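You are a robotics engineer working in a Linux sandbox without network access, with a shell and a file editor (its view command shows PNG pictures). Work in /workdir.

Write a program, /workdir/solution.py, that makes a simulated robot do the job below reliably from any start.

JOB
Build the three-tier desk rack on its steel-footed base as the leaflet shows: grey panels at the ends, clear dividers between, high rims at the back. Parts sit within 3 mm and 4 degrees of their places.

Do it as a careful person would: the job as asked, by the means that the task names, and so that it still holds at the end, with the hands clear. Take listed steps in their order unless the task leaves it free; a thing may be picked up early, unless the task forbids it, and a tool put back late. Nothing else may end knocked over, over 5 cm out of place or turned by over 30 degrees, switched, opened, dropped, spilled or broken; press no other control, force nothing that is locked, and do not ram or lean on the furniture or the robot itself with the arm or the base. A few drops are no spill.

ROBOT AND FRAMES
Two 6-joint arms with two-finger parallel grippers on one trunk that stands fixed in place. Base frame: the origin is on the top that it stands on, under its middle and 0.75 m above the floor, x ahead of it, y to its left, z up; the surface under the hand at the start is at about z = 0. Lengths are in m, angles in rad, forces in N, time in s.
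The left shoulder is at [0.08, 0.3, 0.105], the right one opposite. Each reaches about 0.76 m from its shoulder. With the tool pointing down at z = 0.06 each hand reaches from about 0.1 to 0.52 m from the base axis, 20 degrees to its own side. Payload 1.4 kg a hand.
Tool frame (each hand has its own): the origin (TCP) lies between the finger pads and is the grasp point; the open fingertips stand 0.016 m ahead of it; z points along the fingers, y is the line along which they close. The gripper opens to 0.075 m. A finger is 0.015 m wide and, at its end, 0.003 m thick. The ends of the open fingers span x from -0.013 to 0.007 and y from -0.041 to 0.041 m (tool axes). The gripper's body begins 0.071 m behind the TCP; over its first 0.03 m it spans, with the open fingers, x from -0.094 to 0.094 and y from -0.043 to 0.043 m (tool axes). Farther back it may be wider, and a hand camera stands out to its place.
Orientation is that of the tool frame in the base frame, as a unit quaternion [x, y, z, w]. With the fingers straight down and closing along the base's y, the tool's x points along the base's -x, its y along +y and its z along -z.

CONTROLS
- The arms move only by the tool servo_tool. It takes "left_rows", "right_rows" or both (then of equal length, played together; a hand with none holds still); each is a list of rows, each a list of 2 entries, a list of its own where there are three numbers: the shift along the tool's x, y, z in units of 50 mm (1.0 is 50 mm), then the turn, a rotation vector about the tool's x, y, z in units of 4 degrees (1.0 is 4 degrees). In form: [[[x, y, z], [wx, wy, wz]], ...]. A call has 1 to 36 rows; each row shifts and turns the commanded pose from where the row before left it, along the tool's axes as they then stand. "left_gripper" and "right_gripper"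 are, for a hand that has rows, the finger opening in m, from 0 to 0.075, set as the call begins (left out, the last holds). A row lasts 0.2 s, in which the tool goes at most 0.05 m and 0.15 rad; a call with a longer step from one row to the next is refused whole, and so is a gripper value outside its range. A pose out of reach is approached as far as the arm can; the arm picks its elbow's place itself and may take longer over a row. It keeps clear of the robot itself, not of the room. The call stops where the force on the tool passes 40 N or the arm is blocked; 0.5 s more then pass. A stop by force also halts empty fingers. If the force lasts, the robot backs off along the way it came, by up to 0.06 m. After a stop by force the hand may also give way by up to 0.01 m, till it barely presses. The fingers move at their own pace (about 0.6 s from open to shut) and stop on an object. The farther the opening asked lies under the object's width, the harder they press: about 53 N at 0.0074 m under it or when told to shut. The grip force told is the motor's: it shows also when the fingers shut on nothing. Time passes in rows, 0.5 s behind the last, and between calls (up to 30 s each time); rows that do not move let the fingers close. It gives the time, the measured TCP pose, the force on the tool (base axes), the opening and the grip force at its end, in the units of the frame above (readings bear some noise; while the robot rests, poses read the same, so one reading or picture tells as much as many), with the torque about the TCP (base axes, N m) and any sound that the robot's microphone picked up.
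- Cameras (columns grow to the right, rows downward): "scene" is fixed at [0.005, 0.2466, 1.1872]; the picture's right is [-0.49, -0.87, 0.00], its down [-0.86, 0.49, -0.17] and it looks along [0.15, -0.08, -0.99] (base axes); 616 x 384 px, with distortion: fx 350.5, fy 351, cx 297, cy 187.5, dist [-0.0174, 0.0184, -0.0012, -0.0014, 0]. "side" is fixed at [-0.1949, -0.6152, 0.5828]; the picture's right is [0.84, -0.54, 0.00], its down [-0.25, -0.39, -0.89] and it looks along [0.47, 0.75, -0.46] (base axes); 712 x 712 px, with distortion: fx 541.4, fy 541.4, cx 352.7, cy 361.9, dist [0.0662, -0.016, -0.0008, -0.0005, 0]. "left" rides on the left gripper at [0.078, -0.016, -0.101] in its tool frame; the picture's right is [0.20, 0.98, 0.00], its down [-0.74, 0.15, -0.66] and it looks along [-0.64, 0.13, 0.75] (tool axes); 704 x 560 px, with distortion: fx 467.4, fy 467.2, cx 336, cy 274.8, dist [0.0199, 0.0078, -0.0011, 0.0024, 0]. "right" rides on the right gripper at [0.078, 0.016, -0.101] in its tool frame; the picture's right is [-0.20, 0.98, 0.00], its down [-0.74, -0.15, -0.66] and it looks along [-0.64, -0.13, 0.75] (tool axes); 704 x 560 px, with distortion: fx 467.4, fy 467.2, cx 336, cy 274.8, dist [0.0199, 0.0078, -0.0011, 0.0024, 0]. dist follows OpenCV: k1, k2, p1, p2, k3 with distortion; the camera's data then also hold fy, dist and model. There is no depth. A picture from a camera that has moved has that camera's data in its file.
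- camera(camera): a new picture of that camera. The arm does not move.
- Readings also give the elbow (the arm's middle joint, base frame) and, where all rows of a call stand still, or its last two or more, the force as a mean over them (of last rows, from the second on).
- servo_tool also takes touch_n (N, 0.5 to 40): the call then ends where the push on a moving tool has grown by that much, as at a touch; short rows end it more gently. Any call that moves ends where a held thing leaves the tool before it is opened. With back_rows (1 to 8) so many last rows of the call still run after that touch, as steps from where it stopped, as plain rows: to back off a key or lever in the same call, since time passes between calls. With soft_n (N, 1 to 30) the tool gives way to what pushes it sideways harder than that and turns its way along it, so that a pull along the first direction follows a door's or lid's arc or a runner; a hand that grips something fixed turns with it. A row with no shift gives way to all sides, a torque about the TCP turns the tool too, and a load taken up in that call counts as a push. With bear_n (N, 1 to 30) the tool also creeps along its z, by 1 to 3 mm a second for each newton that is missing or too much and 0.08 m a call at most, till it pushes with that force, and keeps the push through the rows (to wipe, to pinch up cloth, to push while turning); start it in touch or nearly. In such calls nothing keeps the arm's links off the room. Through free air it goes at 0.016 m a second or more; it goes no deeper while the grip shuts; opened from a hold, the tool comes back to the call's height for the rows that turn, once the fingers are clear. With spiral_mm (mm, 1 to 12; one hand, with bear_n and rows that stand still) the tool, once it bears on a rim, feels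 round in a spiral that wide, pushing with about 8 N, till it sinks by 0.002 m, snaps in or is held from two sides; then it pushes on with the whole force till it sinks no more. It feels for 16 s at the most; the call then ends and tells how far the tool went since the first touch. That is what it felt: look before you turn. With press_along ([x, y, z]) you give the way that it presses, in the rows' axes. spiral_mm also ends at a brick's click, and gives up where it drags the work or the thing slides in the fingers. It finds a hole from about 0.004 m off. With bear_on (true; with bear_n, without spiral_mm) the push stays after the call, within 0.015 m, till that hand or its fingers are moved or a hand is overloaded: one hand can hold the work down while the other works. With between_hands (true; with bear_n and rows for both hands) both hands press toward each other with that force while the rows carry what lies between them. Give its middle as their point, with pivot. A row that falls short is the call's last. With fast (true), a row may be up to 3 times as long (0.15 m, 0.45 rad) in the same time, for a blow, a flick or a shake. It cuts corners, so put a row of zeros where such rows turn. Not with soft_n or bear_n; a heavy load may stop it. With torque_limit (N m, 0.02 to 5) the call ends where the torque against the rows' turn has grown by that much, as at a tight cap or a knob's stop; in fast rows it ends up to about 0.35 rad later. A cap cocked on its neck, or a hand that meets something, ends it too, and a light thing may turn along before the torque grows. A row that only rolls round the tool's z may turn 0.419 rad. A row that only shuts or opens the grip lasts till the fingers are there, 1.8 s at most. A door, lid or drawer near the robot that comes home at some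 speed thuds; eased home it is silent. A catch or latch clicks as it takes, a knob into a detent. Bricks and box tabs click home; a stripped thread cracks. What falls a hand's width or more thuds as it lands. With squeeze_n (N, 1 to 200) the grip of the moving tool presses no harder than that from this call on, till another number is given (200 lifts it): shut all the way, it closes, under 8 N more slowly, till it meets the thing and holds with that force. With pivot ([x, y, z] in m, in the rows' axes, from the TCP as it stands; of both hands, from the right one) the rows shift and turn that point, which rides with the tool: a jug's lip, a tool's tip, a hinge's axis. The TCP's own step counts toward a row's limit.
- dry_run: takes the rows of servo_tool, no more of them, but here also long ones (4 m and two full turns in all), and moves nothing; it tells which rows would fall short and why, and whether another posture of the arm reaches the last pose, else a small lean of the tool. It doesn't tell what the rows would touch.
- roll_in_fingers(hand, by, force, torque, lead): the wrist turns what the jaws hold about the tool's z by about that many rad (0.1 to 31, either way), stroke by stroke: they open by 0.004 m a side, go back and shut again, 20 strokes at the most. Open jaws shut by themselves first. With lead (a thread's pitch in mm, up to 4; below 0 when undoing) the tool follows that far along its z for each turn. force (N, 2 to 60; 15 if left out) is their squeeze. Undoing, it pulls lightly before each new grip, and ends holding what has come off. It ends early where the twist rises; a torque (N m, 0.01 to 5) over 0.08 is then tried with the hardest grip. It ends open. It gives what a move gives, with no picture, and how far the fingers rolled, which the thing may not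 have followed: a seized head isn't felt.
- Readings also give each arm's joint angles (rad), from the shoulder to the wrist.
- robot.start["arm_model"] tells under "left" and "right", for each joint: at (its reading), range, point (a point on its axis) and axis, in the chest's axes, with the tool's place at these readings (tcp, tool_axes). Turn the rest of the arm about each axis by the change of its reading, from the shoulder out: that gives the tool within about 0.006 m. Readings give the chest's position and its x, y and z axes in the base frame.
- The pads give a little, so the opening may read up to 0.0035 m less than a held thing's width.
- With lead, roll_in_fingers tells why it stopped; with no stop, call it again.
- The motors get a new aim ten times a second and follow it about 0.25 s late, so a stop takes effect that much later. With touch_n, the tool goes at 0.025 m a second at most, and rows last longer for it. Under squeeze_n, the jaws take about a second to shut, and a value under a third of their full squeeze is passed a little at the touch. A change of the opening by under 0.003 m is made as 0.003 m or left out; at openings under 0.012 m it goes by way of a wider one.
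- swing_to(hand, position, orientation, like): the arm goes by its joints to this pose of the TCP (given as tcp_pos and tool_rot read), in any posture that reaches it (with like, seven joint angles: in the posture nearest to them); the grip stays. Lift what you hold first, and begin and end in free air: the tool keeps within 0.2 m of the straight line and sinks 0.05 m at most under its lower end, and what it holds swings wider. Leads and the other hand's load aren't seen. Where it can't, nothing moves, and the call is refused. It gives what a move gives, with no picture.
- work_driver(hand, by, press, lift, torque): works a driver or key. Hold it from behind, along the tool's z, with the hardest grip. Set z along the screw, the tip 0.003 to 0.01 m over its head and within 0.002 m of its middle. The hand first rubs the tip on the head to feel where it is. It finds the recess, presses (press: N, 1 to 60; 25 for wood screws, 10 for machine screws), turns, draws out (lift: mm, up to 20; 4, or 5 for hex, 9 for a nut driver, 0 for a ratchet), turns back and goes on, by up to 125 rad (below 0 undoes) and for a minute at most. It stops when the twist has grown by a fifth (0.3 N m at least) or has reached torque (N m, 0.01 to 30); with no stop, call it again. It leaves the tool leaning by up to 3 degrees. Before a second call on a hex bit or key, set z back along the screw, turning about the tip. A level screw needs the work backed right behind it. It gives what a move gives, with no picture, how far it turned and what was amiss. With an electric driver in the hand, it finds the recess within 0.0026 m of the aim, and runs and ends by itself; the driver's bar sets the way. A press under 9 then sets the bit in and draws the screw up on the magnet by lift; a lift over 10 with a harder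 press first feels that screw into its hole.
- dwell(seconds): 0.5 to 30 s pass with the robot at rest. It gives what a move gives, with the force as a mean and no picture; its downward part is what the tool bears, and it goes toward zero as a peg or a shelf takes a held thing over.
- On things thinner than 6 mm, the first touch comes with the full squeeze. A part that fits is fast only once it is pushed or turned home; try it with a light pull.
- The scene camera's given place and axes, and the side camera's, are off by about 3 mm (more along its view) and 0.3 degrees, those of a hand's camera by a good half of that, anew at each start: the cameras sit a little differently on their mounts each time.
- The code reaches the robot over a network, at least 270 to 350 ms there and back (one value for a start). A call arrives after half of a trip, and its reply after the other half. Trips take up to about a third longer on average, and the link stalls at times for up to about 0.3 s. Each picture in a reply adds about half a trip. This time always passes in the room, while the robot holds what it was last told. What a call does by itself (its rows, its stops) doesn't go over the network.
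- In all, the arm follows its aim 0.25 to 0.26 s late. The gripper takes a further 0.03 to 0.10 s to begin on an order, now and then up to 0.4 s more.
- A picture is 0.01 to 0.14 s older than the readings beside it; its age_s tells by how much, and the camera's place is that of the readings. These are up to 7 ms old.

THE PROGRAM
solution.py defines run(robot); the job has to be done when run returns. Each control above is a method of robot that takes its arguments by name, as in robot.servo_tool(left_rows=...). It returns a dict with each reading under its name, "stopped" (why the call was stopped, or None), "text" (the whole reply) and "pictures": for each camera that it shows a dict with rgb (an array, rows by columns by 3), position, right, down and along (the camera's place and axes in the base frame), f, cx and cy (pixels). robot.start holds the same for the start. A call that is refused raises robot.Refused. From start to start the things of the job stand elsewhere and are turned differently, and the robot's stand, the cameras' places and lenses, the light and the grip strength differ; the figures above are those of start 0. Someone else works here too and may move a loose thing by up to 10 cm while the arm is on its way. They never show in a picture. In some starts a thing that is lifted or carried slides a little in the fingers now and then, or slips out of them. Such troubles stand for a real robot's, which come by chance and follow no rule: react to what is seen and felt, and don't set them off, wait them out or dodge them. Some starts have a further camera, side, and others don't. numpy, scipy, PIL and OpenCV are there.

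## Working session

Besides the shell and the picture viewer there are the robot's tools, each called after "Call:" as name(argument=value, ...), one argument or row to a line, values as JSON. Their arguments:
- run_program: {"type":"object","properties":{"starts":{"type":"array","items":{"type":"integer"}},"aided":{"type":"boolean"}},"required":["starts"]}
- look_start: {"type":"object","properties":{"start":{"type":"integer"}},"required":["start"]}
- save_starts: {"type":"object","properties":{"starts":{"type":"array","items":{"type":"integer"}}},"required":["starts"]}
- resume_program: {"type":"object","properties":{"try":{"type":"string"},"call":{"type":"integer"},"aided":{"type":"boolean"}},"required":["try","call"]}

Start 0 reads:
time_s: 0.0
left_tcp_pos: [0.3982, 0.294, 0.1111]
left_tool_rot: [-0.003, 1.0, -0.007, -0.005]
left_contact_force: [1.2, 0.9, -0.2]
left_wrist_torque: [-0.01, 0.0, -0.05]
left_width: 0.075
left_grasp_force: 0.1
left_joint angles: [0.009, 0.44, 0.0, 1.344, 1.368, 1.557, 0.014]
left_elbow: [0.1921, 0.2992, 0.3439]
right_tcp_pos: [0.3971, -0.2949, 0.1272]
right_tool_rot: [0.004, 1.0, 0.006, -0.003]
right_contact_force: [-0.3, -0.4, 0.2]
right_wrist_torque: [-0.01, 0.02, 0.0]
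right_width: 0.075
right_grasp_force: 0.2
right_joint angles: [0.007, 0.435, 0.0, 1.285, 1.426, 1.559, 0.016]
right_elbow: [0.1912, -0.2988, 0.3441]
chest position: [-0.0001, 0.0001, 0.1051]
chest axes: [[1.0, 0.0, 0.0], [0.0, 1.0, 0.0], [0.0, 0.0, 1.0]]
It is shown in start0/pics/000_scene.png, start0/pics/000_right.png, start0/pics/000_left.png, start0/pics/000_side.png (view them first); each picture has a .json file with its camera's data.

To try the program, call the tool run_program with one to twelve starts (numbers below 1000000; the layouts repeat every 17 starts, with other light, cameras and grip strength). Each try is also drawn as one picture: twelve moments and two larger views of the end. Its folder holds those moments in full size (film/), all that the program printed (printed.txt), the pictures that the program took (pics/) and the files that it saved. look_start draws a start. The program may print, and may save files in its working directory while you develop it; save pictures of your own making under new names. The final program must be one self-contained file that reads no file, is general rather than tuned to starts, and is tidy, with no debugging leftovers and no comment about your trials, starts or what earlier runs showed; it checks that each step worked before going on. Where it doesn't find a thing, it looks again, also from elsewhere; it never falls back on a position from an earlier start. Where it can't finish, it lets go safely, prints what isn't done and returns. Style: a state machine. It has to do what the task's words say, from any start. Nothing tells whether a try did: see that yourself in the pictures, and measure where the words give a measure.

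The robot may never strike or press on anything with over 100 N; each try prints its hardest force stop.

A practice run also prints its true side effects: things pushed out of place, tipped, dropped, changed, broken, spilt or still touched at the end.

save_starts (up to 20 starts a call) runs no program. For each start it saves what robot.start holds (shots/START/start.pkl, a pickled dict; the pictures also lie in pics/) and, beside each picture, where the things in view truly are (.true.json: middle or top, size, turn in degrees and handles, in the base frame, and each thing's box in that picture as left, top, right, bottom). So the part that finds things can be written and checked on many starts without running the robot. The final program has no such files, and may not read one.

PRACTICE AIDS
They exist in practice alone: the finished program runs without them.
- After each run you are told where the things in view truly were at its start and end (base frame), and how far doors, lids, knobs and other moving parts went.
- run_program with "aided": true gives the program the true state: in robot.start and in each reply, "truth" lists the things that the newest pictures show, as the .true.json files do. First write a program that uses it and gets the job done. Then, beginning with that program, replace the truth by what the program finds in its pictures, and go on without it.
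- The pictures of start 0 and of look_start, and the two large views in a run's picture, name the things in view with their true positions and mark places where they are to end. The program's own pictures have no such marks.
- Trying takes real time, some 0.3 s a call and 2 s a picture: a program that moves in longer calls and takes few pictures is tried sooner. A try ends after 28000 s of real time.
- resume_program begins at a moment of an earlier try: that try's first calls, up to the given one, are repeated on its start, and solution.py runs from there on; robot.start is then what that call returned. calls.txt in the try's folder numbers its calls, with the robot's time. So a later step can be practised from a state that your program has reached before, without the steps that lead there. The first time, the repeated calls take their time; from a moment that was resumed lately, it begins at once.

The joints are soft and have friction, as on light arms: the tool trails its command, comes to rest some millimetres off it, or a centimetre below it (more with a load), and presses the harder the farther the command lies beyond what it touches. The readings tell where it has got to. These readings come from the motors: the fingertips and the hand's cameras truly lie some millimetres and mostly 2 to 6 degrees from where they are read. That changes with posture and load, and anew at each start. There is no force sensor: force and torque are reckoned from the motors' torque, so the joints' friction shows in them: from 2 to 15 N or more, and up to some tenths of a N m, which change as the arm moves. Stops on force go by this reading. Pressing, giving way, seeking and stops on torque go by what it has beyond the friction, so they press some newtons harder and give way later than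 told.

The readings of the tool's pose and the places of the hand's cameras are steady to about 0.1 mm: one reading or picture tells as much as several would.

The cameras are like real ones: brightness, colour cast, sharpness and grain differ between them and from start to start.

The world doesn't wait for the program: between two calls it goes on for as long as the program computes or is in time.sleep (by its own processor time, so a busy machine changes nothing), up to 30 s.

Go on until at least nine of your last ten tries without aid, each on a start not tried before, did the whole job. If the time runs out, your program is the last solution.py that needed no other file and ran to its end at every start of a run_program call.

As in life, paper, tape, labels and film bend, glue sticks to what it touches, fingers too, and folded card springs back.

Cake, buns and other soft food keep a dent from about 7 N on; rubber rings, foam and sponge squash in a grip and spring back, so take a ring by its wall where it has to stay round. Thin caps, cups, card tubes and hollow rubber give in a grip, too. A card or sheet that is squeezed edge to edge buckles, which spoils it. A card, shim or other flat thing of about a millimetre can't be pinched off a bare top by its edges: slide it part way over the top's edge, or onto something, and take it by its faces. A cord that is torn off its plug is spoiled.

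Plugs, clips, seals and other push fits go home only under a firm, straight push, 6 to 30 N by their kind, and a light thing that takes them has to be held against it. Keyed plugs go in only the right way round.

```bash
cd /workdir; ls -laR . | head -60; nproc; free -g; python3 -c "import sys, numpy, scipy, cv2, PIL; print(sys.version, numpy.__version__, scipy.__version__, cv2.__version__, PIL.__version__)"
```

```text
.:
total 16
drwxr-xr-x  4 agent agent 4096 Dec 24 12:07 .
drwxr-xr-x 22 root  root  4096 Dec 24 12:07 ..
drwxr-xr-x  2 agent agent 4096 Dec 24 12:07 pics
drwxr-xr-x  3 agent agent 4096 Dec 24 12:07 start0

./pics:
total 8
drwxr-xr-x 2 agent agent 4096 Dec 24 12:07 .
drwxr-xr-x 4 agent agent 4096 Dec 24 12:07 ..

./start0:
total 12
drwxr-xr-x 3 agent agent 4096 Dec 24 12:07 .
drwxr-xr-x 4 agent agent 4096 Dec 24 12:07 ..
drwxr-xr-x 2 agent agent 4096 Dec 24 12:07 pics

./start0/pics:
total 2012
drwxr-xr-x 2 agent agent   4096 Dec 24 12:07 .
drwxr-xr-x 3 agent agent   4096 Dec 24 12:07 ..
-rw-r--r-- 1 agent agent    274 Jan  1  1970 000_left.json
-rw-r--r-- 1 agent agent 419075 Jan  1  1970 000_left.png
-rw-r--r-- 1 agent agent    278 Jan  1  1970 000_right.json
-rw-r--r-- 1 agent agent 505996 Jan  1  1970 000_right.png
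-rw-r--r-- 1 agent agent    277 Jan  1  1970 000_scene.json
-rw-r--r-- 1 agent agent 363512 Jan  1  1970 000_scene.png
-rw-r--r-- 1 agent agent    278 Jan  1  1970 000_side.json
-rw-r--r-- 1 agent agent 740377 Jan  1  1970 000_side.png
2
               total        used        free      shared  buff/cache   available
Mem:               3           0           3           0           0           3
Swap:              0           0           0
3.13.15 (main, Aug  5 2026, 12:25:43) [GCC 15.3.0] 2.3.5 1.16.1 4.12.0 12.3.0
```

View /workdir/start0/pics/000_scene.png

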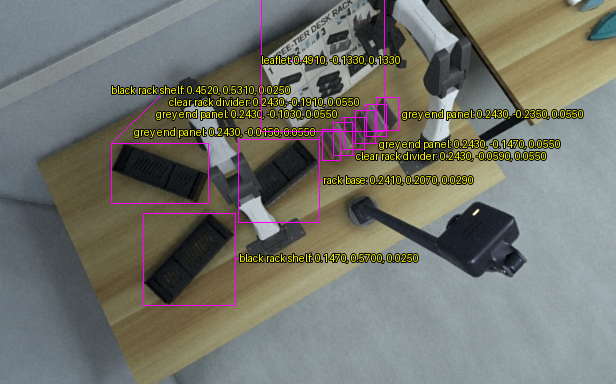

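View /workdir/start0/pics/000_side.png

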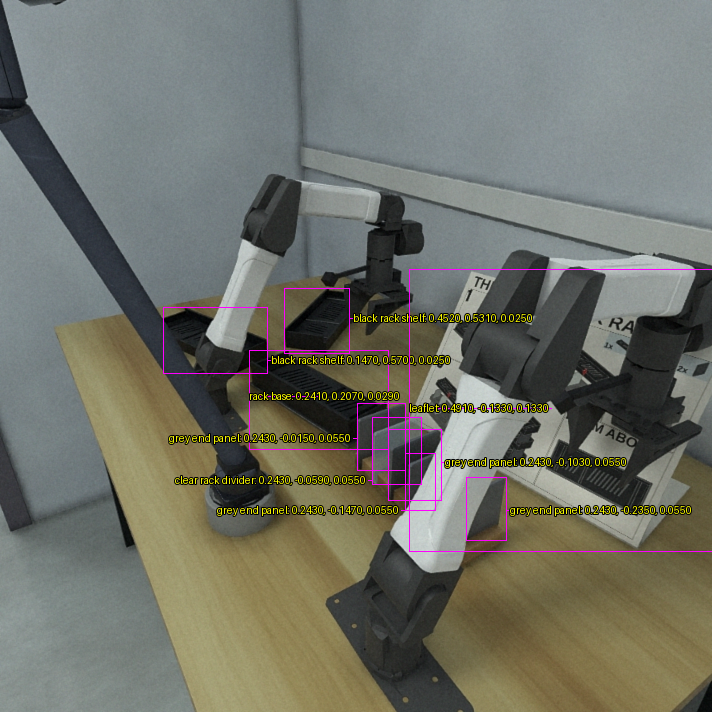

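View /workdir/start0/pics/000_left.png

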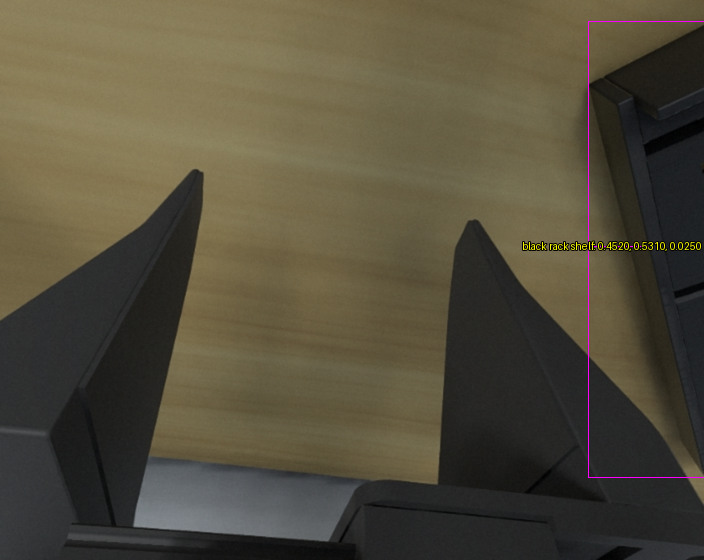

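View /workdir/start0/pics/000_right.png

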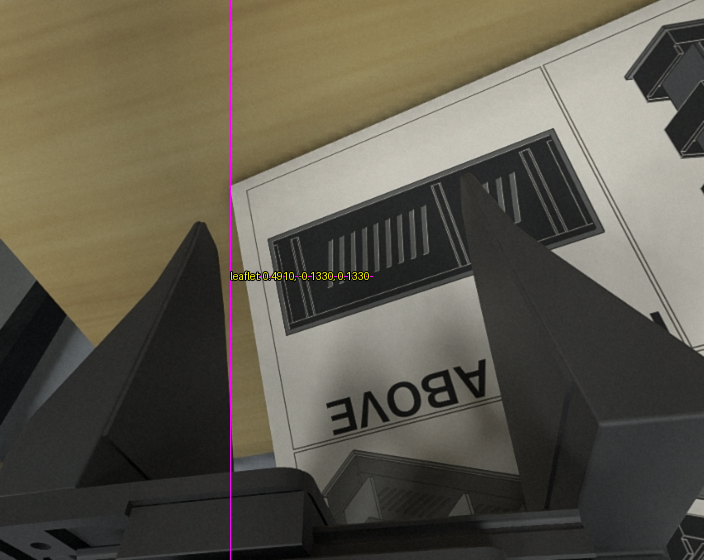

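Call:
save_starts(
  starts=[0,1,2,3,4,5,6,7,8,9,10,11,12,13,14,15,16],
)

```text
shots/0: start.pkl, pics/000_scene.true.json, pics/000_right.true.json, pics/000_left.true.json, pics/000_side.true.json
shots/1: start.pkl, pics/000_scene.true.json, pics/000_right.true.json, pics/000_left.true.json, pics/000_side.true.json
shots/2: start.pkl, pics/000_scene.true.json, pics/000_right.true.json, pics/000_left.true.json, pics/000_side.true.json
shots/3: start.pkl, pics/000_scene.true.json, pics/000_right.true.json, pics/000_left.true.json, pics/000_side.true.json
shots/4: start.pkl, pics/000_scene.true.json, pics/000_right.true.json, pics/000_left.true.json, pics/000_side.true.json
shots/5: start.pkl, pics/000_scene.true.json, pics/000_right.true.json, pics/000_left.true.json, pics/000_side.true.json
shots/6: start.pkl, pics/000_scene.true.json, pics/000_right.true.json, pics/000_left.true.json, pics/000_side.true.json
shots/7: start.pkl, pics/000_scene.true.json, pics/000_right.true.json, pics/000_left.true.json, pics/000_side.true.json
shots/8: start.pkl, pics/000_scene.true.json, pics/000_right.true.json, pics/000_left.true.json, pics/000_side.true.json
shots/9: start.pkl, pics/000_scene.true.json, pics/000_right.true.json, pics/000_left.true.json, pics/000_side.true.json
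shots/10: start.pkl, pics/000_scene.true.json, pics/000_right.true.json, pics/000_left.true.json, pics/000_side.true.json
shots/11: start.pkl, pics/000_scene.true.json, pics/000_right.true.json, pics/000_left.true.json, pics/000_side.true.json
shots/12: start.pkl, pics/000_scene.true.json, pics/000_right.true.json, pics/000_left.true.json, pics/000_side.true.json
shots/13: start.pkl, pics/000_scene.true.json, pics/000_right.true.json, pics/000_left.true.json, pics/000_side.true.json
shots/14: start.pkl, pics/000_scene.true.json, pics/000_right.true.json, pics/000_left.true.json, pics/000_side.true.json
shots/15: start.pkl, pics/000_scene.true.json, pics/000_right.true.json, pics/000_left.true.json, pics/000_side.true.json
shots/16: start.pkl, pics/000_scene.true.json, pics/000_right.true.json, pics/000_left.true.json, pics/000_side.true.json
```

```bash
cd /workdir; cat start0/pics/*.json
```

```text
{"position": [0.3209, 0.2789, 0.2132], "right": [-0.2082, 0.9781, -0.0107], "down": [0.744, 0.1654, 0.6475], "along": [0.635, 0.1268, -0.762], "f": 467.4, "cx": 336.0, "cy": 274.8, "fy": 467.2, "dist": [0.0199, 0.0078, -0.0011, 0.0024, 0], "model": "radial", "age_s": 0.025}{"position": [0.3205, -0.2789, 0.2289], "right": [0.2115, 0.9773, 0.0121], "down": [0.7399, -0.1682, 0.6513], "along": [0.6386, -0.1289, -0.7586], "f": 467.4, "cx": 336.0, "cy": 274.8, "fy": 467.2, "dist": [0.0199, 0.0078, -0.0011, 0.0024, 0], "model": "radial", "age_s": 0.037}{"position": [0.005, 0.2466, 1.1872], "right": [-0.4928, -0.8702, 0.0], "down": [-0.8578, 0.4858, -0.1678], "along": [0.146, -0.0827, -0.9858], "f": 350.5, "cx": 297.0, "cy": 187.5, "fy": 351.0, "dist": [-0.0174, 0.0184, -0.0012, -0.0014, 0], "model": "radial", "age_s": 0.092}{"position": [-0.1949, -0.6152, 0.5828], "right": [0.8442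, -0.5361, 0.0], "down": [-0.249, -0.3921, -0.8856], "along": [0.4747, 0.7475, -0.4645], "f": 541.4, "cx": 352.7, "cy": 361.9, "fy": 541.4, "dist": [0.0662, -0.016, -0.0008, -0.0005, 0], "model": "radial", "age_s": 0.093}
```

```bash
cd /workdir; ls -R shots/0; cat shots/0/pics/000_scene.true.json; python3 -c "
import pickle
d=pickle.load(open('shots/0/start.pkl','rb'))
for k,v in d.items():
    if k=='pictures':
        for c,p in v.items(): print(c,{a:(b.shape if hasattr(b,'shape') and a=='rgb' else b) for a,b in p.items()})
    else: print(k,repr(v))
"
```

```text
shots/0:
pics
start.pkl

shots/0/pics:
000_left.json
000_left.png
000_left.true.json
000_right.json
000_right.png
000_right.true.json
000_scene.json
000_scene.png
000_scene.true.json
000_side.json
000_side.png
000_side.true.json
{"time_s": 0.0, "things": [{"name": "rack base", "centre": [0.241, 0.207, 0.029], "size": [0.31, 0.114, 0.058], "yaw": 101.0, "tilt": 0, "foot_top_z": [0.0, 0.058], "box": [238, 139, 319, 222]}, {"name": "grey end panel", "centre": [0.243, -0.015, 0.055], "size": [0.006, 0.091, 0.098], "yaw": -90.0, "tilt": 0, "foot_top_z": [0.006, 0.104], "box": [322, 129, 340, 160]}, {"name": "clear rack divider", "centre": [0.243, -0.059, 0.055], "size": [0.006, 0.091, 0.098], "yaw": -90.0, "tilt": 0, "foot_top_z": [0.006, 0.104], "box": [333, 122, 352, 155]}, {"name": "grey end panel", "centre": [0.243, -0.103, 0.055], "size": [0.006, 0.091, 0.098], "yaw": -90.0, "tilt": 0, "foot_top_z": [0.006, 0.104], "box": [344, 117, 364, 149]}, {"name": "black rack shelf", "centre": [0.147, 0.57, 0.025], "size": [0.3, 0.104, 0.05], "yaw": -71.0, "tilt": 0, "foot_top_z": [0.0, 0.05], "box": [143, 213, 235, 305]}, {"name": "grey end panel", "centre": [0.243, -0.147, 0.055], "size": [0.006, 0.091, 0.098], "yaw":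 -90.0, "tilt": 0, "foot_top_z": [0.006, 0.104], "box": [355, 110, 375, 143]}, {"name": "clear rack divider", "centre": [0.243, -0.191, 0.055], "size": [0.006, 0.091, 0.098], "yaw": -90.0, "tilt": 0, "foot_top_z": [0.006, 0.104], "box": [366, 104, 386, 136]}, {"name": "grey end panel", "centre": [0.243, -0.235, 0.055], "size": [0.006, 0.091, 0.098], "yaw": -90.0, "tilt": 0, "foot_top_z": [0.006, 0.104], "box": [376, 97, 398, 130]}, {"name": "black rack shelf", "centre": [0.452, 0.531, 0.025], "size": [0.3, 0.104, 0.05], "yaw": 40.0, "tilt": 0, "foot_top_z": [0.0, 0.05], "box": [111, 143, 208, 203]}, {"name": "leaflet", "centre": [0.491, -0.133, 0.133], "size": [0.42, 0.193, 0.265], "yaw": -80.0, "tilt": 0, "foot_top_z": [0.0, 0.265], "box": [261, -15, 384, 131]}]}stopped None
text 'time_s: 0.0\nleft_tcp_pos: [0.3982, 0.294, 0.1111]\nleft_tool_rot: [-0.003, 1.0, -0.007, -0.005]\nleft_contact_force: [1.2, 0.9, -0.2]\nleft_wrist_torque: [-0.01, 0.0, -0.05]\nleft_width: 0.075\nleft_grasp_force: 0.1\nleft_joint angles: [0.009, 0.44, 0.0, 1.344, 1.368, 1.557, 0.014]\nleft_elbow: [0.1921, 0.2992, 0.3439]\nright_tcp_pos: [0.3971, -0.2949, 0.1272]\nright_tool_rot: [0.004, 1.0, 0.006, -0.003]\nright_contact_force: [-0.3, -0.4, 0.2]\nright_wrist_torque: [-0.01, 0.02, 0.0]\nright_width: 0.075\nright_grasp_force: 0.2\nright_joint angles: [0.007, 0.435, 0.0, 1.285, 1.426, 1.559, 0.016]\nright_elbow: [0.1912, -0.2988, 0.3441]\nchest position: [-0.0001, 0.0001, 0.1051]\nchest axes: [[1.0, 0.0, 0.0], [0.0, 1.0, 0.0], [0.0, 0.0, 1.0]]'
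time_s 0.0
left_tcp_pos [0.3982, 0.294, 0.1111]
left_tool_rot [-0.003, 1.0, -0.007, -0.005]
left_contact_force [1.2, 0.9, -0.2]
left_wrist_torque [-0.01, 0.0, -0.05]
left_width 0.075
left_grasp_force 0.1
left_joint angles [0.009, 0.44, 0.0, 1.344, 1.368, 1.557, 0.014]
left_elbow [0.1921, 0.2992, 0.3439]
right_tcp_pos [0.3971, -0.2949, 0.1272]
right_tool_rot [0.004, 1.0, 0.006, -0.003]
right_contact_force [-0.3, -0.4, 0.2]
right_wrist_torque [-0.01, 0.02, 0.0]
right_width 0.075
right_grasp_force 0.2
right_joint angles [0.007, 0.435, 0.0, 1.285, 1.426, 1.559, 0.016]
right_elbow [0.1912, -0.2988, 0.3441]
chest position [-0.0001, 0.0001, 0.1051]
chest axes [[1.0, 0.0, 0.0], [0.0, 1.0, 0.0], [0.0, 0.0, 1.0]]
scene {'position': array([0.005 , 0.2466, 1.1872]), 'right': array([-0.4928, -0.8702,  0.    ]), 'down': array([-0.8578,  0.4858, -0.1678]), 'along': array([ 0.146 , -0.0827, -0.9858]), 'f': 350.5, 'cx': 297.0, 'cy': 187.5, 'fy': 351.0, 'dist': array([-0.0174,  0.0184, -0.0012, -0.0014,  0.    ]), 'model': 'radial', 'age_s': 0.092, 'rgb': (384, 616, 3)}
right {'position': array([ 0.3205, -0.2789,  0.2289]), 'right': array([0.2115, 0.9773, 0.0121]), 'down': array([ 0.7399, -0.1682,  0.6513]), 'along': array([ 0.6386, -0.1289, -0.7586]), 'f': 467.4, 'cx': 336.0, 'cy': 274.8, 'fy': 467.2, 'dist': array([ 0.0199,  0.0078, -0.0011,  0.0024,  0.    ]), 'model': 'radial', 'age_s': 0.037, 'rgb': (560, 704, 3)}
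left {'position': array([0.3209, 0.2789, 0.2132]), 'right': array([-0.2082,  0.9781, -0.0107]), 'down': array([0.744 , 0.1654, 0.6475]), 'along': array([ 0.635 ,  0.1268, -0.762 ]), 'f': 467.4, 'cx': 336.0, 'cy': 274.8, 'fy': 467.2, 'dist': array([ 0.0199,  0.0078, -0.0011,  0.0024,  0.    ]), 'model': 'radial', 'age_s': 0.025, 'rgb': (560, 704, 3)}
side {'position': array([-0.1949, -0.6152,  0.5828]), 'right': array([ 0.8442, -0.5361,  0.    ]), 'down': array([-0.249 , -0.3921, -0.8856]), 'along': array([ 0.4747,  0.7475, -0.4645]), 'f': 541.4, 'cx': 352.7, 'cy': 361.9, 'fy': 541.4, 'dist': array([ 0.0662, -0.016 , -0.0008, -0.0005,  0.    ]), 'model': 'radial', 'age_s': 0.093, 'rgb': (712, 712, 3)}
arm_model {'left': {'at': [0.00925, 0.43982, 0.0, 1.34338, 1.36851, 1.55718, 0.01431], 'range': [[-2.58309, 3.01942], [-1.53589, 2.05949], [0.0, 0.0], [0.03491, 3.05433], [-1.53589, 1.53589], [0.03491, 3.10669], [-2.05949, 2.05949]], 'point': [[0.06, 0.3, -0.0409], [0.08, 0.2998, 0.0], [0.08, 0.2998, 0.0], [0.1924, 0.2988, 0.2389], [0.4445, 0.2964, 0.2459], [0.4833, 0.2961, 0.1715], [0.4434, 0.296, 0.1366]], 'axis': [[0.0, 0.0, -1.0], [0.0092, 1.0, 0.0], [0.0, 0.0, 0.0], [0.0092, 1.0, 0.0], [0.0092, 1.0, 0.0], [0.9999, -0.0092, -0.0102], [0.0104, 0.0135, 0.9999]], 'slides': [False, False, False, False, False, False, False], 'tcp': [0.3981, 0.294, 0.0061], 'tool_axes': [[-0.9999, -0.0051, 0.0104], [-0.0052, 0.9999, -0.0134], [-0.0104, -0.0135, -0.9999]]}, 'right': {'at': [0.00646, 0.43476, 0.0, 1.28543, 1.42611, 1.55788, 0.01536], 'range': [[-2.58309, 3.01942], [-1.53589, 2.05949], [0.0, 0.0], [0.03491, 3.05433], [-1.53589, 1.53589], [0.03491, 3.10669], [-2.05949, 2.05949]], 'point': [[0.06, -0.3, -0.0409], [0.08, -0.2998, 0.0], [0.08, -0.2998, 0.0], [0.1912, -0.2991, 0.2395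], [0.4424, -0.2975, 0.2623], [0.4815, -0.2973, 0.1882], [0.4419, -0.2971, 0.153]], 'axis': [[0.0, 0.0, 1.0], [-0.0064, 1.0, 0.0], [0.0, 0.0, 0.0], [-0.0064, 1.0, 0.0], [-0.0064, 1.0, 0.0], [-1.0, -0.0064, 0.0048], [-0.0048, 0.0129, -0.9999]], 'slides': [False, False, False, False, False, False, False], 'tcp': [0.3972, -0.295, 0.0223], 'tool_axes': [[-0.9999, 0.009, 0.005], [0.0091, 0.9999, 0.0128], [-0.0048, 0.0129, -0.9999]]}}
```

```bash
cd /workdir; python3 -c "
import json,pickle,glob
for s in range(17):
    d=pickle.load(open(f'shots/{s}/start.pkl','rb'))
    print('--',s,list(d['pictures']), d['left_tcp_pos'], d['right_tcp_pos'], d['chest position'], d['pictures']['scene']['position'], d['pictures']['scene']['rgb'].shape, d['pictures']['scene']['f'], d['pictures']['left']['rgb'].shape,d['pictures']['left']['f'])
    th={}
    for f in glob.glob(f'shots/{s}/pics/*.true.json'):
        for t in json.load(open(f))['things']:
            th[(t['name'],tuple(t['centre']))]=t
    for k in sorted(th):
        t=th[k]; print('   ',t['name'],t['centre'],t['size'],t['yaw'],t['tilt'], {a:b for a,b in t.items() if a not in ('name','centre','size','yaw','tilt','box','foot_top_z')})
"
```

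```text
-- 0 ['scene', 'right', 'left', 'side'] [0.3982, 0.294, 0.1111] [0.3971, -0.2949, 0.1272] [-0.0001, 0.0001, 0.1051] [0.005  0.2466 1.1872] (384, 616, 3) 350.5 (560, 704, 3) 467.4
    black rack shelf [0.147, 0.57, 0.025] [0.3, 0.104, 0.05] -71.0 0 {}
    black rack shelf [0.452, 0.531, 0.025] [0.3, 0.104, 0.05] 40.0 0 {}
    clear rack divider [0.243, -0.191, 0.055] [0.006, 0.091, 0.098] -90.0 0 {}
    clear rack divider [0.243, -0.059, 0.055] [0.006, 0.091, 0.098] -90.0 0 {}
    grey end panel [0.243, -0.235, 0.055] [0.006, 0.091, 0.098] -90.0 0 {}
    grey end panel [0.243, -0.147, 0.055] [0.006, 0.091, 0.098] -90.0 0 {}
    grey end panel [0.243, -0.103, 0.055] [0.006, 0.091, 0.098] -90.0 0 {}
    grey end panel [0.243, -0.015, 0.055] [0.006, 0.091, 0.098] -90.0 0 {}
    leaflet [0.491, -0.133, 0.133] [0.42, 0.193, 0.265] -80.0 0 {}
    rack base [0.241, 0.207, 0.029] [0.31, 0.114, 0.058] 101.0 0 {}
-- 1 ['scene', 'right', 'left', 'side'] [0.3972, 0.2941, 0.1179] [0.3874, -0.2196, 0.1258] [-0.0, -0.0, 0.105] [-0.0015  0.1544  1.1711] (384, 616, 3) 511.4 (560, 704, 3) 467.4
    black rack shelf [0.156, 0.528, 0.025] [0.3, 0.104, 0.05] -83.0 0 {}
    black rack shelf [0.467, 0.403, 0.025] [0.3, 0.104, 0.05] -91.0 0 {}
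    clear rack divider [0.243, -0.291, 0.055] [0.006, 0.091, 0.098] -90.0 0 {}
    clear rack divider [0.243, -0.159, 0.055] [0.006, 0.091, 0.098] -90.0 0 {}
    grey end panel [0.243, -0.335, 0.055] [0.006, 0.091, 0.098] -90.0 0 {}
    grey end panel [0.243, -0.247, 0.055] [0.006, 0.091, 0.098] -90.0 0 {}
    grey end panel [0.243, -0.203, 0.055] [0.006, 0.091, 0.098] -90.0 0 {}
    grey end panel [0.243, -0.115, 0.055] [0.006, 0.091, 0.098] -90.0 0 {}
    leaflet [0.53, -0.068, 0.133] [0.42, 0.193, 0.265] -101.0 0 {}
    rack base [0.213, 0.114, 0.029] [0.31, 0.114, 0.058] -79.0 0 {}
-- 2 ['scene', 'right', 'left', 'side'] [0.3979, 0.2945, 0.1172] [0.3983, -0.2946, 0.1239] [-0.0, 0.0002, 0.1052] [-0.9496 -1.1063  1.5837] (384, 616, 3) 520.3 (560, 704, 3) 467.4
    black rack shelf [0.184, 0.707, 0.025] [0.3, 0.104, 0.05] -76.0 0 {}
    black rack shelf [0.544, 0.551, 0.025] [0.3, 0.104, 0.05] -142.0 0 {}
    clear rack divider [0.293, -0.041, 0.055] [0.006, 0.091, 0.098] -90.0 0 {}
    clear rack divider [0.293, 0.091, 0.055] [0.006, 0.091, 0.098] -90.0 0 {}
    grey end panel [0.293, -0.085, 0.055] [0.006, 0.091, 0.098] -90.0 0 {}
    grey end panel [0.293, 0.003, 0.055] [0.006, 0.091, 0.098] -90.0 0 {}
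    grey end panel [0.293, 0.047, 0.055] [0.006, 0.091, 0.098] -90.0 0 {}
    grey end panel [0.293, 0.135, 0.055] [0.006, 0.091, 0.098] -90.0 0 {}
    leaflet [0.627, 0.13, 0.133] [0.42, 0.193, 0.265] -90.0 0 {}
    rack base [0.233, 0.358, 0.029] [0.31, 0.114, 0.058] -84.0 0 {}
-- 3 ['scene', 'right', 'left', 'side'] [0.3974, 0.2939, 0.1144] [0.398, -0.295, 0.1217] [0.0001, 0.0001, 0.105] [-0.0284  0.1157  1.1869] (384, 616, 3) 484.6 (560, 704, 3) 467.4
    black rack shelf [0.152, 0.574, 0.025] [0.3, 0.104, 0.05] -45.0 0 {}
    black rack shelf [0.429, 0.627, 0.025] [0.3, 0.104, 0.05] -104.0 0 {}
    clear rack divider [0.293, -0.141, 0.055] [0.006, 0.091, 0.098] -90.0 0 {}
    clear rack divider [0.293, -0.009, 0.055] [0.006, 0.091, 0.098] -90.0 0 {}
    grey end panel [0.293, -0.185, 0.055] [0.006, 0.091, 0.098] -90.0 0 {}
    grey end panel [0.293, -0.097, 0.055] [0.006, 0.091, 0.098] -90.0 0 {}
    grey end panel [0.293, -0.053, 0.055] [0.006, 0.091, 0.098] -90.0 0 {}
    grey end panel [0.293, 0.035, 0.055] [0.006, 0.091, 0.098] -90.0 0 {}
    leaflet [0.584, -0.049, 0.133] [0.42, 0.193, 0.265] -94.0 0 {}
    rack base [0.295, 0.242, 0.029] [0.31, 0.114, 0.058] 136.0 0 {}
-- 4 ['scene', 'right', 'left', 'side'] [0.3972, 0.2942, 0.121] [0.3976, -0.2948, 0.1257] [-0.0, 0.0001, 0.1051] [-0.0489  0.313   1.1816] (384, 616, 3) 316.3 (560, 704, 3) 467.4
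    black rack shelf [0.162, 0.561, 0.025] [0.3, 0.104, 0.05] 132.0 0 {}
    black rack shelf [0.475, 0.388, 0.025] [0.3, 0.104, 0.05] 88.0 0 {}
    clear rack divider [0.243, -0.291, 0.055] [0.006, 0.091, 0.098] -90.0 0 {}
    clear rack divider [0.243, -0.159, 0.055] [0.006, 0.091, 0.098] -90.0 0 {}
    grey end panel [0.243, -0.335, 0.055] [0.006, 0.091, 0.098] -90.0 0 {}
    grey end panel [0.243, -0.247, 0.055] [0.006, 0.091, 0.098] -90.0 0 {}
    grey end panel [0.243, -0.203, 0.055] [0.006, 0.091, 0.098] -90.0 0 {}
    grey end panel [0.243, -0.115, 0.055] [0.006, 0.091, 0.098] -90.0 0 {}
    leaflet [0.517, -0.102, 0.133] [0.42, 0.193, 0.265] -94.0 0 {}
    rack base [0.243, 0.134, 0.029] [0.31, 0.114, 0.058] -70.0 0 {}
-- 5 ['scene', 'right', 'left', 'side'] [0.3975, 0.2941, 0.1142] [0.3982, -0.2942, 0.1221] [-0.0, -0.0, 0.105] [0.0764 0.4274 1.0775] (384, 616, 3) 352.8 (560, 704, 3) 467.4
    black rack shelf [0.185, 0.385, 0.025] [0.3, 0.104, 0.05] -91.0 0 {}
    black rack shelf [0.482, 0.365, 0.025] [0.3, 0.104, 0.05] 87.0 0 {}
    clear rack divider [0.293, -0.341, 0.055] [0.006, 0.091, 0.098] -90.0 0 {}
    clear rack divider [0.293, -0.209, 0.055] [0.006, 0.091, 0.098] -90.0 0 {}
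    grey end panel [0.293, -0.385, 0.055] [0.006, 0.091, 0.098] -90.0 0 {}
    grey end panel [0.293, -0.297, 0.055] [0.006, 0.091, 0.098] -90.0 0 {}
    grey end panel [0.293, -0.253, 0.055] [0.006, 0.091, 0.098] -90.0 0 {}
    grey end panel [0.293, -0.165, 0.055] [0.006, 0.091, 0.098] -90.0 0 {}
    leaflet [0.539, -0.212, 0.133] [0.42, 0.193, 0.265] -85.0 0 {}
    rack base [0.25, 0.034, 0.029] [0.31, 0.114, 0.058] 82.0 0 {}
-- 6 ['scene', 'right', 'left', 'side'] [0.3988, 0.2946, 0.1235] [0.3983, -0.2974, 0.1235] [-0.0, -0.0001, 0.1049] [0.46   0.2469 1.1826] (384, 616, 3) 434.1 (560, 704, 3) 467.4
    black rack shelf [0.128, 0.581, 0.025] [0.3, 0.104, 0.05] -99.0 0 {}
    black rack shelf [0.459, 0.601, 0.025] [0.3, 0.104, 0.05] -66.0 0 {}
    clear rack divider [0.243, -0.191, 0.055] [0.006, 0.091, 0.098] -90.0 0 {}
    clear rack divider [0.243, -0.059, 0.055] [0.006, 0.091, 0.098] -90.0 0 {}
    grey end panel [0.243, -0.235, 0.055] [0.006, 0.091, 0.098] -90.0 0 {}
    grey end panel [0.243, -0.147, 0.055] [0.006, 0.091, 0.098] -90.0 0 {}
    grey end panel [0.243, -0.103, 0.055] [0.006, 0.091, 0.098] -90.0 0 {}
    grey end panel [0.243, -0.015, 0.055] [0.006, 0.091, 0.098] -90.0 0 {}
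    leaflet [0.485, -0.008, 0.133] [0.42, 0.193, 0.265] -97.0 0 {}
    rack base [0.268, 0.206, 0.029] [0.31, 0.114, 0.058] -92.0 0 {}
-- 7 ['scene', 'right', 'left', 'side'] [0.3973, 0.2944, 0.1161] [0.3977, -0.2945, 0.1224] [-0.0001, -0.0001, 0.1051] [-0.9124 -0.9372  0.9178] (384, 616, 3) 520.3 (560, 704, 3) 467.4
    black rack shelf [0.132, 0.702, 0.025] [0.3, 0.104, 0.05] -103.0 0 {}
    black rack shelf [0.426, 0.724, 0.025] [0.3, 0.104, 0.05] -167.0 0 {}
    clear rack divider [0.293, -0.041, 0.055] [0.006, 0.091, 0.098] -90.0 0 {}
    clear rack divider [0.293, 0.091, 0.055] [0.006, 0.091, 0.098] -90.0 0 {}
    grey end panel [0.293, -0.085, 0.055] [0.006, 0.091, 0.098] -90.0 0 {}
    grey end panel [0.293, 0.003, 0.055] [0.006, 0.091, 0.098] -90.0 0 {}
    grey end panel [0.293, 0.047, 0.055] [0.006, 0.091, 0.098] -90.0 0 {}
    grey end panel [0.293, 0.135, 0.055] [0.006, 0.091, 0.098] -90.0 0 {}
    leaflet [0.57, 0.053, 0.133] [0.42, 0.193, 0.265] -102.0 0 {}
    rack base [0.262, 0.348, 0.029] [0.31, 0.114, 0.058] 73.0 0 {}
-- 8 ['scene', 'right', 'left', 'side'] [0.398, 0.2943, 0.1092] [0.3979, -0.2945, 0.1298] [0.0001, 0.0, 0.1051] [-0.0481  0.1248  1.1942] (384, 616, 3) 478.6 (560, 704, 3) 467.4
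    black rack shelf [0.162, 0.569, 0.025] [0.3, 0.104, 0.05] 79.0 0 {}
    black rack shelf [0.416, 0.496, 0.025] [0.3, 0.104, 0.05] 163.0 0 {}
    clear rack divider [0.243, -0.241, 0.055] [0.006, 0.091, 0.098] -90.0 0 {}
    clear rack divider [0.243, -0.109, 0.055] [0.006, 0.091, 0.098] -90.0 0 {}
    grey end panel [0.243, -0.285, 0.055] [0.006, 0.091, 0.098] -90.0 0 {}
    grey end panel [0.243, -0.197, 0.055] [0.006, 0.091, 0.098] -90.0 0 {}
    grey end panel [0.243, -0.153, 0.055] [0.006, 0.091, 0.098] -90.0 0 {}
    grey end panel [0.243, -0.065, 0.055] [0.006, 0.091, 0.098] -90.0 0 {}
    leaflet [0.515, -0.176, 0.133] [0.42, 0.193, 0.265] -79.0 0 {}
    rack base [0.225, 0.201, 0.029] [0.31, 0.114, 0.058] 82.0 0 {}
-- 9 ['scene', 'right', 'left', 'side'] [0.3978, 0.294, 0.1178] [0.1922, -0.5283, 0.123] [0.0002, -0.0001, 0.105] [ 0.606  -0.3281  1.1717] (384, 616, 3) 472.6 (560, 704, 3) 467.4
    black rack shelf [0.23, 0.251, 0.025] [0.3, 0.104, 0.05] 94.0 0 {}
    black rack shelf [0.524, 0.223, 0.025] [0.3, 0.104, 0.05] 49.0 0 {}
    clear rack divider [0.293, -0.541, 0.055] [0.006, 0.091, 0.098] -90.0 0 {}
    clear rack divider [0.293, -0.409, 0.055] [0.006, 0.091, 0.098] -90.0 0 {}
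    grey end panel [0.293, -0.585, 0.055] [0.006, 0.091, 0.098] -90.0 0 {}
    grey end panel [0.293, -0.497, 0.055] [0.006, 0.091, 0.098] -90.0 0 {}
    grey end panel [0.293, -0.453, 0.055] [0.006, 0.091, 0.098] -90.0 0 {}
    grey end panel [0.293, -0.365, 0.055] [0.006, 0.091, 0.098] -90.0 0 {}
    leaflet [0.516, -0.359, 0.133] [0.42, 0.193, 0.265] -70.0 0 {}
    rack base [0.269, -0.122, 0.029] [0.31, 0.114, 0.058] -91.0 0 {}
-- 10 ['scene', 'right', 'left', 'side'] [0.3983, 0.2949, 0.1109] [0.1645, -0.5316, 0.121] [0.0001, 0.0002, 0.105] [ 0.2738 -0.2343  1.1589] (384, 616, 3) 300.7 (560, 704, 3) 467.4
    black rack shelf [0.229, 0.175, 0.025] [0.3, 0.104, 0.05] 96.0 0 {}
    black rack shelf [0.515, 0.083, 0.025] [0.3, 0.104, 0.05] 90.0 0 {}
    clear rack divider [0.293, -0.541, 0.055] [0.006, 0.091, 0.098] -90.0 0 {}
    clear rack divider [0.293, -0.409, 0.055] [0.006, 0.091, 0.098] -90.0 0 {}
    grey end panel [0.293, -0.585, 0.055] [0.006, 0.091, 0.098] -90.0 0 {}
    grey end panel [0.293, -0.497, 0.055] [0.006, 0.091, 0.098] -90.0 0 {}
    grey end panel [0.293, -0.453, 0.055] [0.006, 0.091, 0.098] -90.0 0 {}
    grey end panel [0.293, -0.365, 0.055] [0.006, 0.091, 0.098] -90.0 0 {}
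    leaflet [0.505, -0.498, 0.133] [0.42, 0.193, 0.265] -100.0 0 {}
    rack base [0.219, -0.094, 0.029] [0.31, 0.114, 0.058] -177.0 0 {}
-- 11 ['scene', 'right', 'left', 'side'] [0.3979, 0.2947, 0.1143] [0.3985, -0.294, 0.1221] [0.0001, 0.0, 0.105] [0.0313 0.1765 1.1735] (384, 616, 3) 512.6 (560, 704, 3) 467.4
    black rack shelf [0.147, 0.53, 0.025] [0.3, 0.104, 0.05] -29.0 0 {}
    black rack shelf [0.426, 0.547, 0.025] [0.3, 0.104, 0.05] -102.0 0 {}
    clear rack divider [0.293, -0.141, 0.055] [0.006, 0.091, 0.098] -90.0 0 {}
    clear rack divider [0.293, -0.009, 0.055] [0.006, 0.091, 0.098] -90.0 0 {}
    grey end panel [0.293, -0.185, 0.055] [0.006, 0.091, 0.098] -90.0 0 {}
    grey end panel [0.293, -0.097, 0.055] [0.006, 0.091, 0.098] -90.0 0 {}
    grey end panel [0.293, -0.053, 0.055] [0.006, 0.091, 0.098] -90.0 0 {}
    grey end panel [0.293, 0.035, 0.055] [0.006, 0.091, 0.098] -90.0 0 {}
    leaflet [0.58, -0.06, 0.133] [0.42, 0.193, 0.265] -94.0 0 {}
    rack base [0.283, 0.21, 0.029] [0.31, 0.114, 0.058] -147.0 0 {}
-- 12 ['scene', 'right', 'left', 'side'] [0.3983, 0.2942, 0.1112] [0.3986, -0.2943, 0.1216] [-0.0001, -0.0, 0.105] [0.3747 0.2984 1.1589] (384, 616, 3) 302.0 (560, 704, 3) 467.4
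    black rack shelf [0.211, 0.426, 0.025] [0.3, 0.104, 0.05] -95.0 0 {}
    black rack shelf [0.525, 0.437, 0.025] [0.3, 0.104, 0.05] 126.0 0 {}
    clear rack divider [0.293, -0.341, 0.055] [0.006, 0.091, 0.098] -90.0 0 {}
    clear rack divider [0.293, -0.209, 0.055] [0.006, 0.091, 0.098] -90.0 0 {}
    grey end panel [0.293, -0.385, 0.055] [0.006, 0.091, 0.098] -90.0 0 {}
    grey end panel [0.293, -0.297, 0.055] [0.006, 0.091, 0.098] -90.0 0 {}
    grey end panel [0.293, -0.253, 0.055] [0.006, 0.091, 0.098] -90.0 0 {}
    grey end panel [0.293, -0.165, 0.055] [0.006, 0.091, 0.098] -90.0 0 {}
    leaflet [0.618, -0.143, 0.133] [0.42, 0.193, 0.265] -87.0 0 {}
    rack base [0.24, 0.037, 0.029] [0.31, 0.114, 0.058] 57.0 0 {}
-- 13 ['scene', 'right', 'left', 'side'] [0.3971, 0.2949, 0.1187] [0.3977, -0.2954, 0.1255] [-0.0001, -0.0001, 0.1049] [-0.1756  0.1529  1.1519] (384, 616, 3) 433.0 (560, 704, 3) 467.4
    black rack shelf [0.102, 0.491, 0.025] [0.3, 0.104, 0.05] 157.0 0 {}
    black rack shelf [0.383, 0.248, 0.025] [0.3, 0.104, 0.05] -83.0 0 {}
    clear rack divider [0.243, -0.291, 0.055] [0.006, 0.091, 0.098] -90.0 0 {}
    clear rack divider [0.243, -0.159, 0.055] [0.006, 0.091, 0.098] -90.0 0 {}
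    grey end panel [0.243, -0.335, 0.055] [0.006, 0.091, 0.098] -90.0 0 {}
    grey end panel [0.243, -0.247, 0.055] [0.006, 0.091, 0.098] -90.0 0 {}
    grey end panel [0.243, -0.203, 0.055] [0.006, 0.091, 0.098] -90.0 0 {}
    grey end panel [0.243, -0.115, 0.055] [0.006, 0.091, 0.098] -90.0 0 {}
    leaflet [0.522, -0.196, 0.133] [0.42, 0.193, 0.265] -93.0 0 {}
    rack base [0.202, 0.16, 0.029] [0.31, 0.114, 0.058] 83.0 0 {}
-- 14 ['scene', 'right', 'left', 'side'] [0.3973, 0.2946, 0.1137] [0.17, -0.534, 0.1221] [0.0, -0.0001, 0.1049] [ 0.0177 -0.1985  1.1999] (384, 616, 3) 450.5 (560, 704, 3) 467.4
    black rack shelf [0.188, 0.098, 0.025] [0.3, 0.104, 0.05] -88.0 0 {}
    black rack shelf [0.399, 0.223, 0.025] [0.3, 0.104, 0.05] -83.0 0 {}
    clear rack divider [0.293, -0.541, 0.055] [0.006, 0.091, 0.098] -90.0 0 {}
    clear rack divider [0.293, -0.409, 0.055] [0.006, 0.091, 0.098] -90.0 0 {}
    grey end panel [0.293, -0.585, 0.055] [0.006, 0.091, 0.098] -90.0 0 {}
    grey end panel [0.293, -0.497, 0.055] [0.006, 0.091, 0.098] -90.0 0 {}
    grey end panel [0.293, -0.453, 0.055] [0.006, 0.091, 0.098] -90.0 0 {}
    grey end panel [0.293, -0.365, 0.055] [0.006, 0.091, 0.098] -90.0 0 {}
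    leaflet [0.562, -0.493, 0.133] [0.42, 0.193, 0.265] -97.0 0 {}
    rack base [0.331, -0.135, 0.029] [0.31, 0.114, 0.058] -92.0 0 {}
-- 15 ['scene', 'right', 'left', 'side'] [0.3983, 0.2949, 0.1145] [0.3979, -0.2948, 0.1222] [-0.0001, -0.0003, 0.105] [-0.1983  0.0501  1.4773] (384, 616, 3) 520.3 (560, 704, 3) 467.4
    black rack shelf [0.176, 0.587, 0.025] [0.3, 0.104, 0.05] 110.0 0 {}
    black rack shelf [0.483, 0.583, 0.025] [0.3, 0.104, 0.05] 129.0 0 {}
    clear rack divider [0.293, -0.191, 0.055] [0.006, 0.091, 0.098] -90.0 0 {}
    clear rack divider [0.293, -0.059, 0.055] [0.006, 0.091, 0.098] -90.0 0 {}
    grey end panel [0.293, -0.235, 0.055] [0.006, 0.091, 0.098] -90.0 0 {}
    grey end panel [0.293, -0.147, 0.055] [0.006, 0.091, 0.098] -90.0 0 {}
    grey end panel [0.293, -0.103, 0.055] [0.006, 0.091, 0.098] -90.0 0 {}
    grey end panel [0.293, -0.015, 0.055] [0.006, 0.091, 0.098] -90.0 0 {}
    leaflet [0.52, 0.033, 0.133] [0.42, 0.193, 0.265] -90.0 0 {}
    rack base [0.288, 0.197, 0.029] [0.31, 0.114, 0.058] -104.0 0 {}
-- 16 ['scene', 'right', 'left', 'side'] [0.3971, 0.2938, 0.1062] [0.3981, -0.2949, 0.1211] [0.0001, 0.0001, 0.1052] [-0.0274  0.0231  1.1875] (384, 616, 3) 483.9 (560, 704, 3) 467.4
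    black rack shelf [0.135, 0.607, 0.025] [0.3, 0.104, 0.05] -101.0 0 {}
    black rack shelf [0.382, 0.699, 0.025] [0.3, 0.104, 0.05] -37.0 0 {}
    clear rack divider [0.293, -0.041, 0.055] [0.006, 0.091, 0.098] -90.0 0 {}
    clear rack divider [0.293, 0.091, 0.055] [0.006, 0.091, 0.098] -90.0 0 {}
    grey end panel [0.293, -0.085, 0.055] [0.006, 0.091, 0.098] -90.0 0 {}
    grey end panel [0.293, 0.003, 0.055] [0.006, 0.091, 0.098] -90.0 0 {}
    grey end panel [0.293, 0.047, 0.055] [0.006, 0.091, 0.098] -90.0 0 {}
    grey end panel [0.293, 0.135, 0.055] [0.006, 0.091, 0.098] -90.0 0 {}
    leaflet [0.558, 0.124, 0.133] [0.42, 0.193, 0.265] -82.0 0 {}
    rack base [0.346, 0.317, 0.029] [0.31, 0.114, 0.058] -93.0 0 {}
```

```bash
cd /workdir; mkdir -p view; python3 -c "
from PIL import Image
import os
ims=[Image.open(f'shots/{s}/pics/000_scene.png') for s in range(17)]
print([i.size for i in ims])
for k in range(0,17,6):
    W=Image.new('RGB',(616*2,384*3))
    for j,i in enumerate(ims[k:k+6]):
        W.paste(i,((j%2)*616,(j//2)*384))
    W.save(f'view/scenes{k//6}.png')
"
```

```text
[(616, 384), (616, 384), (616, 384), (616, 384), (616, 384), (616, 384), (616, 384), (616, 384), (616, 384), (616, 384), (616, 384), (616, 384), (616, 384), (616, 384), (616, 384), (616, 384), (616, 384)]
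```

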